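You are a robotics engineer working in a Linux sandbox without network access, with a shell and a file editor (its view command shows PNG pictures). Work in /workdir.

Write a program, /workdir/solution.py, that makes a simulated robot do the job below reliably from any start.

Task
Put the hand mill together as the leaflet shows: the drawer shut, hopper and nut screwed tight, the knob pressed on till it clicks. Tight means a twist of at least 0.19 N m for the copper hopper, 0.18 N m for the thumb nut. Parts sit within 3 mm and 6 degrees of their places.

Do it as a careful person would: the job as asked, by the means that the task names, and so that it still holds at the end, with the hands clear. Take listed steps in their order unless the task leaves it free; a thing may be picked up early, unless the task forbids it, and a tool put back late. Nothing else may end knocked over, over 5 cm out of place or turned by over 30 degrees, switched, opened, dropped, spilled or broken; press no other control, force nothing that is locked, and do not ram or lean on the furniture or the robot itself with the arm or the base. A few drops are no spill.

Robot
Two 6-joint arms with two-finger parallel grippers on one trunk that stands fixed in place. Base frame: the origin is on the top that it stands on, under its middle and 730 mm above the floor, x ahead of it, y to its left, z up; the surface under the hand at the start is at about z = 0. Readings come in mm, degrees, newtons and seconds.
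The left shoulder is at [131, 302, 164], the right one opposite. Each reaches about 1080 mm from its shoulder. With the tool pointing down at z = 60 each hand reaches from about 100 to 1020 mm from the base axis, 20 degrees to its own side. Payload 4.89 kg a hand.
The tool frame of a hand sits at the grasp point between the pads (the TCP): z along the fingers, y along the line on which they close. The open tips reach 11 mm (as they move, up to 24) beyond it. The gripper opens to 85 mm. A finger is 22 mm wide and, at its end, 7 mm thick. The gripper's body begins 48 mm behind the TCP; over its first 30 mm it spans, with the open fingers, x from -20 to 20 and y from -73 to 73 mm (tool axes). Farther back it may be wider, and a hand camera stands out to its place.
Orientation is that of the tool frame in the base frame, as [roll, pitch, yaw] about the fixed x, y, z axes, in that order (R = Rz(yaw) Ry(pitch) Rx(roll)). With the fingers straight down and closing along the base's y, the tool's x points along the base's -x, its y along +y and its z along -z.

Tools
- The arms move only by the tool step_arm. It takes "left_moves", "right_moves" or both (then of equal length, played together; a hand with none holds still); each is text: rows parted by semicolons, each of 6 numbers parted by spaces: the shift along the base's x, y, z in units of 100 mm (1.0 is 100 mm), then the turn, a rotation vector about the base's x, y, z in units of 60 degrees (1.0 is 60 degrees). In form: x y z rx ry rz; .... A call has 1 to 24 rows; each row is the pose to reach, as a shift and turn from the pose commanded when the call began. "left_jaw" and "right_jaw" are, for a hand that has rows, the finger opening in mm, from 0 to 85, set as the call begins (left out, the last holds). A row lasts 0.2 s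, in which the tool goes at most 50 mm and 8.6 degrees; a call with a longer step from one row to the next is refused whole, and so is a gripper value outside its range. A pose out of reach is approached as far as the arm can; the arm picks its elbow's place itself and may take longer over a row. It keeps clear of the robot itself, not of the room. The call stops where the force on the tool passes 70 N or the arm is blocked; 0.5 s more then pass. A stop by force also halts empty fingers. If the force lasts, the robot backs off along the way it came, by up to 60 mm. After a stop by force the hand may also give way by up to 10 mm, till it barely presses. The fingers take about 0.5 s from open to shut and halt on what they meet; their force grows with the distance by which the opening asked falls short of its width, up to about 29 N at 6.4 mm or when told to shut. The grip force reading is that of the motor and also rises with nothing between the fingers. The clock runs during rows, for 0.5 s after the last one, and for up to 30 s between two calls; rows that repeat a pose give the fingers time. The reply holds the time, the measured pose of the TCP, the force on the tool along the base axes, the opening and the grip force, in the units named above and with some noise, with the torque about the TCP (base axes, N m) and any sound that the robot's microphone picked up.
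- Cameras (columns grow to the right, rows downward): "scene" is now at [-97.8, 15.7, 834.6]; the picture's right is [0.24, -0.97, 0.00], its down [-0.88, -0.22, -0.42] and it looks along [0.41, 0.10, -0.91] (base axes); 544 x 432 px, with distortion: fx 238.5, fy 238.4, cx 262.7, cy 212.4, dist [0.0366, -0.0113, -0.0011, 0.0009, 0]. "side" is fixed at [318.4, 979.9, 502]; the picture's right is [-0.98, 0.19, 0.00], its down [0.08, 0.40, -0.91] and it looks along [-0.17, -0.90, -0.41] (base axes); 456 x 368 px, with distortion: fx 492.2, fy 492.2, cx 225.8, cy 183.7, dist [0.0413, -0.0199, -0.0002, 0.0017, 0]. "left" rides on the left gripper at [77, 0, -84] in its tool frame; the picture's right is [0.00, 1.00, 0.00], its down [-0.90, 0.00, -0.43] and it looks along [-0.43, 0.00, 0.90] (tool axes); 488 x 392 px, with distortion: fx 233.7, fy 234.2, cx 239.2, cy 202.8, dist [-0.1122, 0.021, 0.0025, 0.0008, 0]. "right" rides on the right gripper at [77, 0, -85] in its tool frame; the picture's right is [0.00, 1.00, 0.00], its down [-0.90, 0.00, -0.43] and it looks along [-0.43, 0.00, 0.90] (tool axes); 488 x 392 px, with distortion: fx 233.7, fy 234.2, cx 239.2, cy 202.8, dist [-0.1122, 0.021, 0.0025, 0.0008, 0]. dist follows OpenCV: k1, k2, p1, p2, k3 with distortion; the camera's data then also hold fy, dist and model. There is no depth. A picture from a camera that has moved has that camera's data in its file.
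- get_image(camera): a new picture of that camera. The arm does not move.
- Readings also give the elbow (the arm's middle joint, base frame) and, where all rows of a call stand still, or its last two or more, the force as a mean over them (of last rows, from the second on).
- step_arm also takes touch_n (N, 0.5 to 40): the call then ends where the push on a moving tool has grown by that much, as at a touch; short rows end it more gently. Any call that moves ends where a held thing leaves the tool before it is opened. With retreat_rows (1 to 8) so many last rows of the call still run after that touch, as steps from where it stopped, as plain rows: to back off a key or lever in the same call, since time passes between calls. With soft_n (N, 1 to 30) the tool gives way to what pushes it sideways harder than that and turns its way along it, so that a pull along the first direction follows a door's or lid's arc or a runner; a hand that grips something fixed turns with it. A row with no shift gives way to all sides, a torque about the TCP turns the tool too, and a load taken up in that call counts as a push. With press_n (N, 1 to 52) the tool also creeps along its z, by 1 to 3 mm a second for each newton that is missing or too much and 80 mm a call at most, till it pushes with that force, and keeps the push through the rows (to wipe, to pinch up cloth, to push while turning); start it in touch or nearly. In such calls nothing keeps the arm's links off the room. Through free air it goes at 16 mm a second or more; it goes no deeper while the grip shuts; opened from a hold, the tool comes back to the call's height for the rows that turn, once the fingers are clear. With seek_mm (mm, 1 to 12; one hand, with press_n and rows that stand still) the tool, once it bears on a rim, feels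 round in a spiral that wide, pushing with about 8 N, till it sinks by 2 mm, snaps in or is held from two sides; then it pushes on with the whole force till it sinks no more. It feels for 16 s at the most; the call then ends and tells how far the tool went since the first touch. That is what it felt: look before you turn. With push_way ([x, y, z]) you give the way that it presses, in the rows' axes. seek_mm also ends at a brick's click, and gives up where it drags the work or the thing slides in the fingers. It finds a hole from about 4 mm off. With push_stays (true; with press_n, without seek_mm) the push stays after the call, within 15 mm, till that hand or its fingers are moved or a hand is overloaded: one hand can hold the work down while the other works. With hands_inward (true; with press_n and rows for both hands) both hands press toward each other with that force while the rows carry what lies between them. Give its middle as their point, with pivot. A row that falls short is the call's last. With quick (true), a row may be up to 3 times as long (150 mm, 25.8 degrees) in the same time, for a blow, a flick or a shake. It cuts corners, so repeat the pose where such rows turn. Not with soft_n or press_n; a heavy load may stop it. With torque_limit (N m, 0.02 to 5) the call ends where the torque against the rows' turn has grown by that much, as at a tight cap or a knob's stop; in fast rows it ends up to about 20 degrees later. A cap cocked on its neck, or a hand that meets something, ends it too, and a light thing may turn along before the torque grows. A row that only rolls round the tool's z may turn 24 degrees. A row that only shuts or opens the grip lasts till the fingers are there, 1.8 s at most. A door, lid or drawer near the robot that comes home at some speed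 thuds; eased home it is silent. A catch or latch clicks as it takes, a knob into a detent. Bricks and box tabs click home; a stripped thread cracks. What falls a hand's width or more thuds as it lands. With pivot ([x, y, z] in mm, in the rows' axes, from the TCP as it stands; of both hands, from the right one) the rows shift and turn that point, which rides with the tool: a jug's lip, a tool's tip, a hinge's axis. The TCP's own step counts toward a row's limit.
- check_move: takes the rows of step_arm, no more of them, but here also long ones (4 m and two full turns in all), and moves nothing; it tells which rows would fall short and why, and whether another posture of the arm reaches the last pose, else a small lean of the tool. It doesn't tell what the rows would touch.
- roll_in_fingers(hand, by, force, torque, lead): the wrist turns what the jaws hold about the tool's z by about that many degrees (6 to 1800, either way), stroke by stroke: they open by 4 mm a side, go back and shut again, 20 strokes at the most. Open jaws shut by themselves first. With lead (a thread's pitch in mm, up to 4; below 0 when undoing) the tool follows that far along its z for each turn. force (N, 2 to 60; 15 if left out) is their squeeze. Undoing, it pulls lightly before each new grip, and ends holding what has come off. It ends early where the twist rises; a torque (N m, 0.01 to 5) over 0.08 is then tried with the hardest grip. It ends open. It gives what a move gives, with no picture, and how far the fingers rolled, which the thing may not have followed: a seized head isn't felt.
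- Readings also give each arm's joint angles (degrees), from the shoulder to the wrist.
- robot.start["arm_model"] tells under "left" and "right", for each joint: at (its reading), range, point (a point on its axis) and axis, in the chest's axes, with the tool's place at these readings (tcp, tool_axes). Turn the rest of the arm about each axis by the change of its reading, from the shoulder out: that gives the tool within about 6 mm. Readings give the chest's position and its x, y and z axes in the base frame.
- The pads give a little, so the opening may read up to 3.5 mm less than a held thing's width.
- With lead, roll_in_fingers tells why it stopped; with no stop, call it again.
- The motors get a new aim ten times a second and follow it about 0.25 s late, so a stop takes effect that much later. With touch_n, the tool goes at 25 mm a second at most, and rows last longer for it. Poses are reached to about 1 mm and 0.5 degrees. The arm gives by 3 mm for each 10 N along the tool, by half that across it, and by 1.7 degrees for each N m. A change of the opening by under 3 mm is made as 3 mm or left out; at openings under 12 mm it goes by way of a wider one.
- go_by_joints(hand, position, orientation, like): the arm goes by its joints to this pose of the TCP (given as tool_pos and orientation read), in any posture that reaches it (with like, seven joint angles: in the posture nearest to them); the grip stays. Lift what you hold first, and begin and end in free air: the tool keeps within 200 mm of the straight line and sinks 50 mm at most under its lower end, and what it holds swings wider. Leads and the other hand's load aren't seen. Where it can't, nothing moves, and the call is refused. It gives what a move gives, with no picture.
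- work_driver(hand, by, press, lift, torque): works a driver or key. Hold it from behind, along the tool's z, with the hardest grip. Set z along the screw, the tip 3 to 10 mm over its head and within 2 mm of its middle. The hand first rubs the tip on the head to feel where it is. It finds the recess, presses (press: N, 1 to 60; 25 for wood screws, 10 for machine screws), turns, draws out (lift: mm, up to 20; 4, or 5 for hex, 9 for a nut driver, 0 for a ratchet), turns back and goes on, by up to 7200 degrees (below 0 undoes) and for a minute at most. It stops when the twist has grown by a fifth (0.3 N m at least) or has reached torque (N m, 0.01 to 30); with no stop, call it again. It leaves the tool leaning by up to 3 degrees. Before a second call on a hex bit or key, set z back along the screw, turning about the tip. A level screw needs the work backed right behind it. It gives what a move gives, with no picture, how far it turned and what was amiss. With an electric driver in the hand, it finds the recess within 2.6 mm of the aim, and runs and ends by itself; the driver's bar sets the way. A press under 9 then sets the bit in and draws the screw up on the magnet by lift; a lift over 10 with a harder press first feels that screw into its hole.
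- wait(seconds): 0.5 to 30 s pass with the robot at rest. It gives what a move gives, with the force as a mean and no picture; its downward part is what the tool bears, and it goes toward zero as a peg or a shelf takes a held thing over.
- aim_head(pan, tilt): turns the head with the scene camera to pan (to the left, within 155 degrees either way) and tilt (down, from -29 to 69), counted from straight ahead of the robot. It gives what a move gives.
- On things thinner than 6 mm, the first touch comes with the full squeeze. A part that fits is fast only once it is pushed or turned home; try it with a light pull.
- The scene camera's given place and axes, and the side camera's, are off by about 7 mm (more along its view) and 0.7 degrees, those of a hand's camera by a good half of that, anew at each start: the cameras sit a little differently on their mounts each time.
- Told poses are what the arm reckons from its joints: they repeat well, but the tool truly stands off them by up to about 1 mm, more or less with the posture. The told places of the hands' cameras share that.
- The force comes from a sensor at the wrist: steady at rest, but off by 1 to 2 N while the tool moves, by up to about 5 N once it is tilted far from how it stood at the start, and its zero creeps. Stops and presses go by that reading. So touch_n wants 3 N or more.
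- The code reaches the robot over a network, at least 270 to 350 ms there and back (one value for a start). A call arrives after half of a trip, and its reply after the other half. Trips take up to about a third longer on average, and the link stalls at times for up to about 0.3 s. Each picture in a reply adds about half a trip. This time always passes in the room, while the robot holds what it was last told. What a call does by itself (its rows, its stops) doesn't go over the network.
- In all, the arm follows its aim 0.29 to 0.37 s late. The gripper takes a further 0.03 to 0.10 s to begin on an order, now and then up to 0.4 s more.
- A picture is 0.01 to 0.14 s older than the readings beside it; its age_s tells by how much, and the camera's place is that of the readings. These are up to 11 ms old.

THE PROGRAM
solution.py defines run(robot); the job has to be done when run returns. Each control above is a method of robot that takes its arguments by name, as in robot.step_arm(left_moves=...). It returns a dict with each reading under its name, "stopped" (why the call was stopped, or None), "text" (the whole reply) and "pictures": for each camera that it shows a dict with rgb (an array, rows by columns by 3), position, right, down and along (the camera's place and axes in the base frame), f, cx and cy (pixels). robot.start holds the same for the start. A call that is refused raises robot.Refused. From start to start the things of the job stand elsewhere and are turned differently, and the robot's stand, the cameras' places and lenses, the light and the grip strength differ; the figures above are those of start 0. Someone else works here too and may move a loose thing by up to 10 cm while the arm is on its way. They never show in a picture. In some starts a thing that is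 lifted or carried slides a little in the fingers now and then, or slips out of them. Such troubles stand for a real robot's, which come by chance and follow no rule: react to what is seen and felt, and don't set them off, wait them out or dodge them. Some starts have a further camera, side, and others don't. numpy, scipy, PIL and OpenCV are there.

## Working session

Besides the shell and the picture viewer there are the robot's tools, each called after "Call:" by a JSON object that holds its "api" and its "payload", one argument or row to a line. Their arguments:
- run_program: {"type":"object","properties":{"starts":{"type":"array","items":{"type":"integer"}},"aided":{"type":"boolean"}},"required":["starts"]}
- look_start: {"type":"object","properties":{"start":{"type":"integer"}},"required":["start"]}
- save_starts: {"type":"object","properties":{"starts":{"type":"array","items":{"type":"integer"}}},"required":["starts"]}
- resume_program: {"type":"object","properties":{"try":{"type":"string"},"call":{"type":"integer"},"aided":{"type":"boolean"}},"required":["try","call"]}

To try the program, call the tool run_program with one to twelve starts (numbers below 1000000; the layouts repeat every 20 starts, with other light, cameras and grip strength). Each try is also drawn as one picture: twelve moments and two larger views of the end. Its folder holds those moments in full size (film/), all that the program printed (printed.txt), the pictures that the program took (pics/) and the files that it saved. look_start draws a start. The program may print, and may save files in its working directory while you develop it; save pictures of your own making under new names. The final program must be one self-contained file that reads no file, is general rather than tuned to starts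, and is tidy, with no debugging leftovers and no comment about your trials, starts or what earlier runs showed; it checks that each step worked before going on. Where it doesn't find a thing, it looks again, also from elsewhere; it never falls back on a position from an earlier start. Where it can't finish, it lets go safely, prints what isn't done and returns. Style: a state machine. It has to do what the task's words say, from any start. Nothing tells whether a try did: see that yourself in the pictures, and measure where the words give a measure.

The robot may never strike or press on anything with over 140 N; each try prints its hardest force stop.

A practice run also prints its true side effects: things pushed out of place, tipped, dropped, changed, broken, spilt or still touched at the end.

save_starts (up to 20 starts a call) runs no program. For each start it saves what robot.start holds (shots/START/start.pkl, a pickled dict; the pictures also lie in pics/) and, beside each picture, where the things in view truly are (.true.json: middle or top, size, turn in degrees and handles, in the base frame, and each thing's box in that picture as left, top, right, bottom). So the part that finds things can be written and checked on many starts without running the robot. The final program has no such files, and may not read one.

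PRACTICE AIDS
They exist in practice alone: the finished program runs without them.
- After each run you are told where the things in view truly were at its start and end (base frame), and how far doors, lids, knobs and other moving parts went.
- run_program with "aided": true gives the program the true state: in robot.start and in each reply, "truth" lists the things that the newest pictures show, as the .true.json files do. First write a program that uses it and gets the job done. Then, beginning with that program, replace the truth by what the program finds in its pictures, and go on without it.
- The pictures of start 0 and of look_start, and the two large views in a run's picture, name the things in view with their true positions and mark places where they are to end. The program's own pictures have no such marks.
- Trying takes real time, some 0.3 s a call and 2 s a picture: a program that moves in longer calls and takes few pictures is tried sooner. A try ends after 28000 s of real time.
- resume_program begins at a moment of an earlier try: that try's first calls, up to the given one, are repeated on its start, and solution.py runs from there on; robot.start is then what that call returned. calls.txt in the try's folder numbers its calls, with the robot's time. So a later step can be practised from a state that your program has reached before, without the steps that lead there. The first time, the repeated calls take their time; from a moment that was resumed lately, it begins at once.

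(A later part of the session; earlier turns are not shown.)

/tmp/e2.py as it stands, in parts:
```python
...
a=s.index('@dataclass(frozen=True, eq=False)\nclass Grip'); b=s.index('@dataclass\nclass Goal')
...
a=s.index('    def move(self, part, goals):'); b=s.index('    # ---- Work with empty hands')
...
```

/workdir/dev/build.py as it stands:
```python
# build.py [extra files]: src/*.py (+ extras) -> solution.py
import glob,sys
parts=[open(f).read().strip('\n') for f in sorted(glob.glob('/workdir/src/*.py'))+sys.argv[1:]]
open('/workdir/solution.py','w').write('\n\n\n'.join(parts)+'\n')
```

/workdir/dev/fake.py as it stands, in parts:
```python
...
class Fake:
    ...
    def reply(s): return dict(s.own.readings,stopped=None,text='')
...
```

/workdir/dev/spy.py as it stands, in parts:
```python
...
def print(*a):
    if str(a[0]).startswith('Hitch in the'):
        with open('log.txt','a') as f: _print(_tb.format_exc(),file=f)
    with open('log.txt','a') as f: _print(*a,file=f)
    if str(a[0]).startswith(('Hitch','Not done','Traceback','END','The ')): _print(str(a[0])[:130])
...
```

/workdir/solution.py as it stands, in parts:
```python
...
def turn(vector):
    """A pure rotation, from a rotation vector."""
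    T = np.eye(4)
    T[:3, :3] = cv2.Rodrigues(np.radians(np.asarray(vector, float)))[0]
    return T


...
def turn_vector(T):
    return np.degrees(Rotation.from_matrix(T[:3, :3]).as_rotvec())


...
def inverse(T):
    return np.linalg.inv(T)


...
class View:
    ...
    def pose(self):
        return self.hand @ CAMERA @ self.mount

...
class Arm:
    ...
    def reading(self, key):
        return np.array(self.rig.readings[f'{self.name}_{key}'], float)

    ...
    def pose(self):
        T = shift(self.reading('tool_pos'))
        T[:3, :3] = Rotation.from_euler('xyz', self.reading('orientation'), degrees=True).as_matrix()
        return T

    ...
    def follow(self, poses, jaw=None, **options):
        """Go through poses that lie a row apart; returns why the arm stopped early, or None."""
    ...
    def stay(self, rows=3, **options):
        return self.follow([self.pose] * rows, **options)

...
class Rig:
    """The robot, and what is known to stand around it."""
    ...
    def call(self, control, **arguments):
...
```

View /workdir/runs/071_start191/film.png

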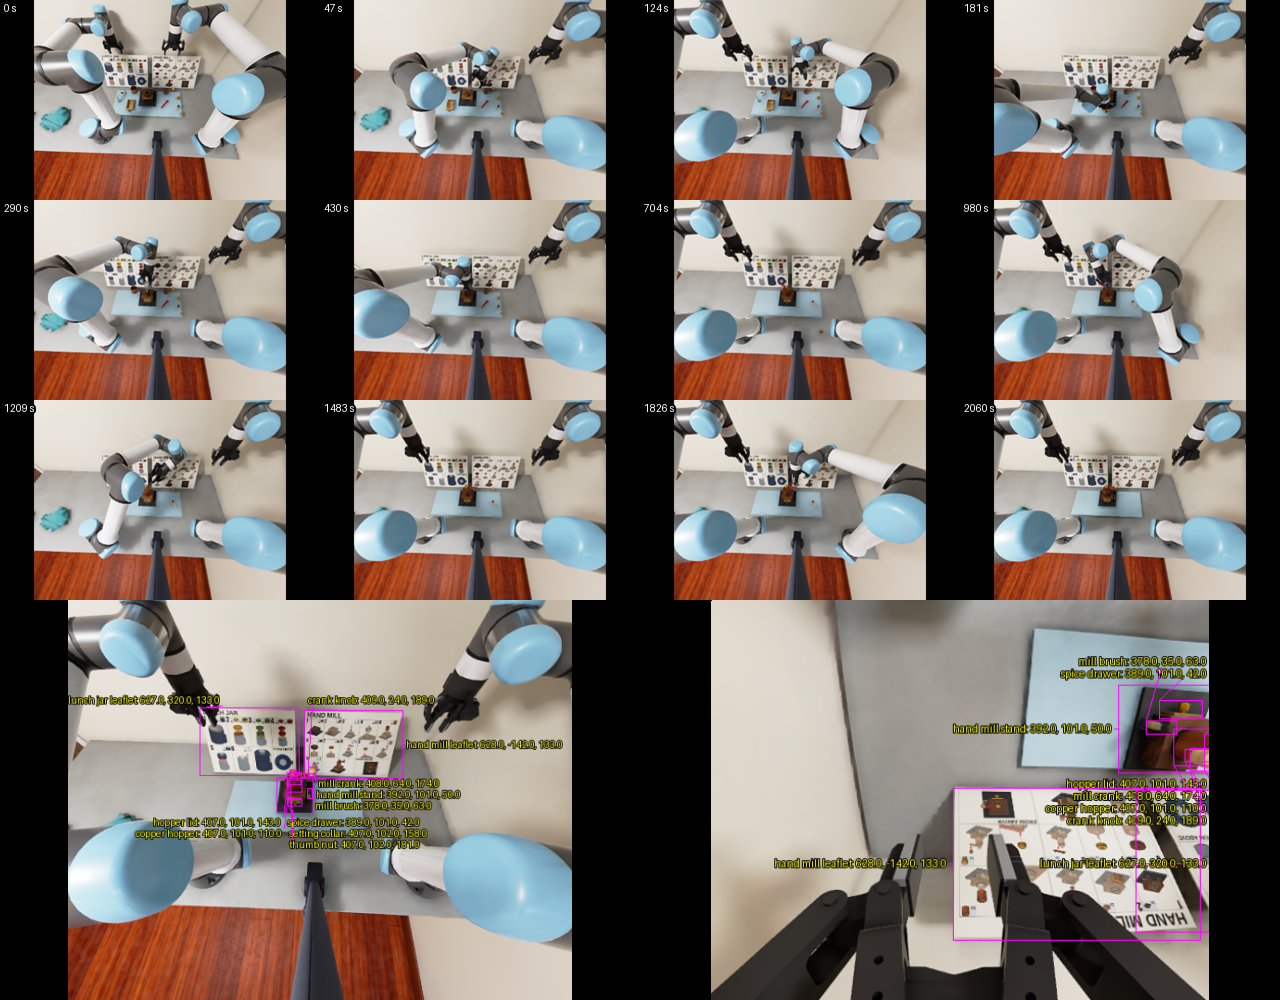

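```bash
cd /workdir; cat dev/probe.py; echo -----; cat dev/probe2.py; tail -2 runs/071_start181/calls.txt; grep -n -i "start [0-9]\|trial\|debug\|earlier run\|TODO\|open(\|pickle\|truth" solution.py; sed -n 1,32p solution.py
```

```text
def _probe(r,s,arm,lead,torque):
    if not r[1]: return
    arm.stay(3,jaw=0); arm.stay(3); T=arm.pose; t0=arm.reading('wrist_torque')[2]; row=[]
    for k in range(1,14):
        arm.follow([T@turn(Z*k*0.7)]*3); tq=t0-arm.reading('wrist_torque')[2]
        row.append('%.1f:%.3f'%(turn_vector(inverse(T)@arm.pose)[2],tq))
        if abs(tq)>0.215: break
    print('The probe',lead,' '.join(row))
wrap(Hands,'roll',_probe)
-----
# harness: ask the robot how near its hands may come to the right arm's foot
def run(robot):
    global SPY
    SPY=Spy(robot); install(); job=load_state(RESUME); job.rig.readings.update(robot.start); rig=job.rig
    L,R=rig.arms; base=R.linkage.base*(1,1,0); out=[]
    for arm in (L,R):
        if arm is L: rig.make_way(base)
        else: rig.at_ease()
        rig.employ(arm); rig.travel(arm,pointing((330,-300,260)),30)
        for br,z,lean,roll in itertools.product((0,30,60,85),(20,55),(0,25,50),(0,90,180,270)):
            way=heading(br); rs=np.arange(200,85,-5.)
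            poses=[pointing(base+way*r+Z*z,br,lean)@turn(Z*roll) for r in rs]
            if any(arm.linkage.posture(T) is None for T in poses[:8]): continue
            first=shift(way*60+Z*80)@poses[0]
            try: text=robot.check_move(**{arm.name+'_moves':arm.rows([first]+poses)})['text']
            except robot.Refused as e: text='refused '+str(e)
            out.append((arm.name,br,z,lean,roll,poses,text,rig.other(arm).posture))
    _pk.dump(out,open('probe.pkl','wb')); _print(len(out),out[3][6][:900])
518 1246.5 s step_arm
519 1249.2 s step_arm
"""Puts the hand mill together as its leaflet shows.

The hands' cameras find the stand and the parts by laying models of them over the pictures. A planner
picks for each part a hand and a grip that serve both where it lies and at its seat; if there is none,
the part, or what is in its way, is first set down elsewhere. Fits are felt, and each step is checked
by sight, twist or sound. The state machine that leads through the job is at the end of the file.
"""

import contextlib
import copy
import enum
import functools
import itertools
from dataclasses import dataclass, field

import cv2
import numpy as np
from scipy import ndimage
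from scipy.spatial.transform import Rotation

# ======================================================================================
# Geometry. Lengths are in mm, angles in degrees, poses are 4 x 4 matrices.
# ======================================================================================

X, Y, Z = np.eye(3)


def unit(v):
    v = np.asarray(v, float)
    return v / np.maximum(np.linalg.norm(v, axis=-1, keepdims=True), 1e-12)
```

```bash
cd /workdir; grep -n roll_in runs/071_start181/calls.txt; cat > dev/probe3.py <<'E'
# harness: twist what is between the fingers of the hand that has just screwed, and print the torque
def run(robot):
    rig=Rig(robot); arm=min(rig.arms,key=lambda a:(a.gap<25)*1000+a.pose[2,3])
    rig.call('get_image',camera=arm.name)
    print('yaws before the probe',{t['name']:t['yaw'] for t in rig.reply.get('truth',[]) if t['name'] in ('copper hopper','thumb nut','cone spindle','mill crank','hand mill stand')})
    arm.stay(3,jaw=0); arm.stay(3); T=arm.pose; t0=arm.reading('wrist_torque')[2]; row=[]
    for k in range(1,14):
        arm.follow([T@turn(Z*k*0.7)]*3); tq=t0-arm.reading('wrist_torque')[2]
        row.append('%.1f:%.3f'%(turn_vector(inverse(T)@arm.pose)[2],tq))
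        if abs(tq)>0.215: break
    print('probe',arm.name,'gap',arm.gap,' '.join(row))
E
python3 dev/build.py dev/probe3.py; tail -3 solution.py
```

```text
205:205 475.3 s roll_in_fingers
206:206 520.8 s roll_in_fingers
360:360 846.3 s roll_in_fingers
361:361 907.0 s roll_in_fingers
362:362 941.1 s roll_in_fingers
        row.append('%.1f:%.3f'%(turn_vector(inverse(T)@arm.pose)[2],tq))
        if abs(tq)>0.215: break
    print('probe',arm.name,'gap',arm.gap,' '.join(row))
```

Call:
{"api": "resume_program", "payload": {
  "try": "071_start181",
  "call": 206,
  "aided": true
}}

```text
start 181: the program ran to its end; ended at 526 s after 4 calls; force stops 0; side effects: mill hopper is still touched; picture: runs/072_start181/film.png
truly, at the start (base frame, mm): hand mill stand middle [350.0, -50.0, 50.0], turned -90.0 degrees; spice drawer middle [302.0, 100.0, 30.0], turned -90.0 degrees; cone spindle middle [357.0, 346.0, 10.0], turned 172.0 degrees; grinding ring middle [424.0, 240.0, 24.0], turned 11.0 degrees; hopper lid middle [477.0, -227.0, 21.0], turned 20.0 degrees; setting collar middle [341.0, -365.0, 14.0], turned -48.0 degrees; mill crank middle [350.0, -192.0, 23.0], turned -54.0 degrees; mill brush middle [290.0, -318.0, 51.0], turned -90.0 degrees; copper hopper middle [430.0, 100.0, 42.0], turned -90.0 degrees; thumb nut middle [448.0, -348.0, 21.0], turned -36.0 degrees; crank knob middle [199.0, -282.0, 13.0], turned 127.0 degrees; hand mill leaflet middle [627.0, -270.0, 133.0], turned -90.0 degrees; lunch jar leaflet middle [627.0, 170.0, 133.0], turned -90.0 degrees; blue board middle [350.0, -50.0, 6.0], turned -90.0 degrees
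truly, at the end (base frame, mm): hand mill stand middle [350.0, -50.0, 50.0], turned -90.0 degrees; spice drawer middle [347.0, -51.0, 42.0], turned -90.0 degrees; cone spindle middle [365.0, -50.0, 129.0], turned -101.0 degrees; grinding ring middle [365.0, -50.0, 92.0], turned -19.0 degrees; hopper lid middle [477.0, -227.0, 21.0], turned 20.0 degrees; setting collar middle [341.0, -365.0, 14.0], turned -48.0 degrees; mill crank middle [350.0, -192.0, 23.0], turned -54.0 degrees; mill brush middle [290.0, -318.0, 51.0], turned -90.0 degrees; copper hopper middle [365.0, -50.0, 110.0], turned -95.0 degrees; thumb nut middle [448.0, -348.0, 21.0], turned -36.0 degrees; crank knob middle [199.0, -282.0, 13.0], turned 127.0 degrees; blue board middle [350.0, -50.0, 6.0], turned -90.0 degrees; hand mill leaflet middle [627.0, -270.0, 133.0], turned -90.0 degrees; lunch jar leaflet middle [627.0, 170.0, 133.0], turned -90.0 degrees
yaws before the probe {'hand mill stand': -90.0, 'cone spindle': -101.0, 'mill crank': -54.0, 'copper hopper': -95.0, 'thumb nut': -36.0}
probe right gap 57.6 0.0:-0.260
```

Call:
{"api": "resume_program", "payload": {
  "try": "071_start181",
  "call": 362,
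  "aided": true
}}

```text
start 181: the program ran to its end; ended at 954 s after 9 calls; force stops 0; side effects: mill crank is still touched; mill nut is still touched; picture: runs/073_start181/film.png
truly, at the start (base frame, mm): hand mill stand middle [350.0, -50.0, 50.0], turned -90.0 degrees; spice drawer middle [302.0, 100.0, 30.0], turned -90.0 degrees; cone spindle middle [357.0, 346.0, 10.0], turned 172.0 degrees; grinding ring middle [424.0, 240.0, 24.0], turned 11.0 degrees; hopper lid middle [477.0, -227.0, 21.0], turned 20.0 degrees; setting collar middle [341.0, -365.0, 14.0], turned -48.0 degrees; mill crank middle [350.0, -192.0, 23.0], turned -54.0 degrees; mill brush middle [290.0, -318.0, 51.0], turned -90.0 degrees; copper hopper middle [430.0, 100.0, 42.0], turned -90.0 degrees; thumb nut middle [448.0, -348.0, 21.0], turned -36.0 degrees; crank knob middle [199.0, -282.0, 13.0], turned 127.0 degrees; hand mill leaflet middle [627.0, -270.0, 133.0], turned -90.0 degrees; lunch jar leaflet middle [627.0, 170.0, 133.0], turned -90.0 degrees; blue board middle [350.0, -50.0, 6.0], turned -90.0 degrees
truly, at the end (base frame, mm): hand mill stand middle [350.0, -50.0, 50.0], turned -90.0 degrees; spice drawer middle [347.0, -51.0, 42.0], turned -90.0 degrees; cone spindle middle [364.0, -50.0, 129.0], turned -42.0 degrees; hopper lid middle [365.0, -50.0, 143.0], turned 38.0 degrees; setting collar middle [364.0, -49.0, 159.0], turned -71.0 degrees; mill crank middle [387.0, -19.0, 174.0], turned 53.0 degrees; mill brush middle [290.0, -318.0, 51.0], turned -90.0 degrees; copper hopper middle [365.0, -50.0, 110.0], turned -95.0 degrees; thumb nut middle [364.0, -49.0, 181.0], turned -32.0 degrees; crank knob middle [199.0,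 -282.0, 13.0], turned 127.0 degrees; blue board middle [350.0, -50.0, 6.0], turned -90.0 degrees; lunch jar leaflet middle [627.0, 170.0, 133.0], turned -90.0 degrees; hand mill leaflet middle [627.0, -270.0, 133.0], turned -90.0 degrees
yaws before the probe {'hand mill stand': -90.0, 'cone spindle': -38.0, 'mill crank': 57.0, 'copper hopper': -95.0, 'thumb nut': -27.0}
probe right gap 25.7 1.0:-0.010 1.4:-0.020 1.9:-0.010 3.0:-0.010 3.3:-0.060 4.0:-0.220
```

```bash
cd /workdir; cp dev/sol_v5.py.txt solution.py; md5sum solution.py runs/071_start181/solution.py runs/071_start198/solution.py; python3 -c "import ast;ast.parse(open('solution.py').read());print('parses')"; tail -3 solution.py; grep -c "probe\|Spy\|RESUME" solution.py
```

```text
e3f532f009173f20308036a377175e65  solution.py
e3f532f009173f20308036a377175e65  runs/071_start181/solution.py
e3f532f009173f20308036a377175e65  runs/071_start198/solution.py
parses

def run(robot):
    Job(robot).run()
0
```

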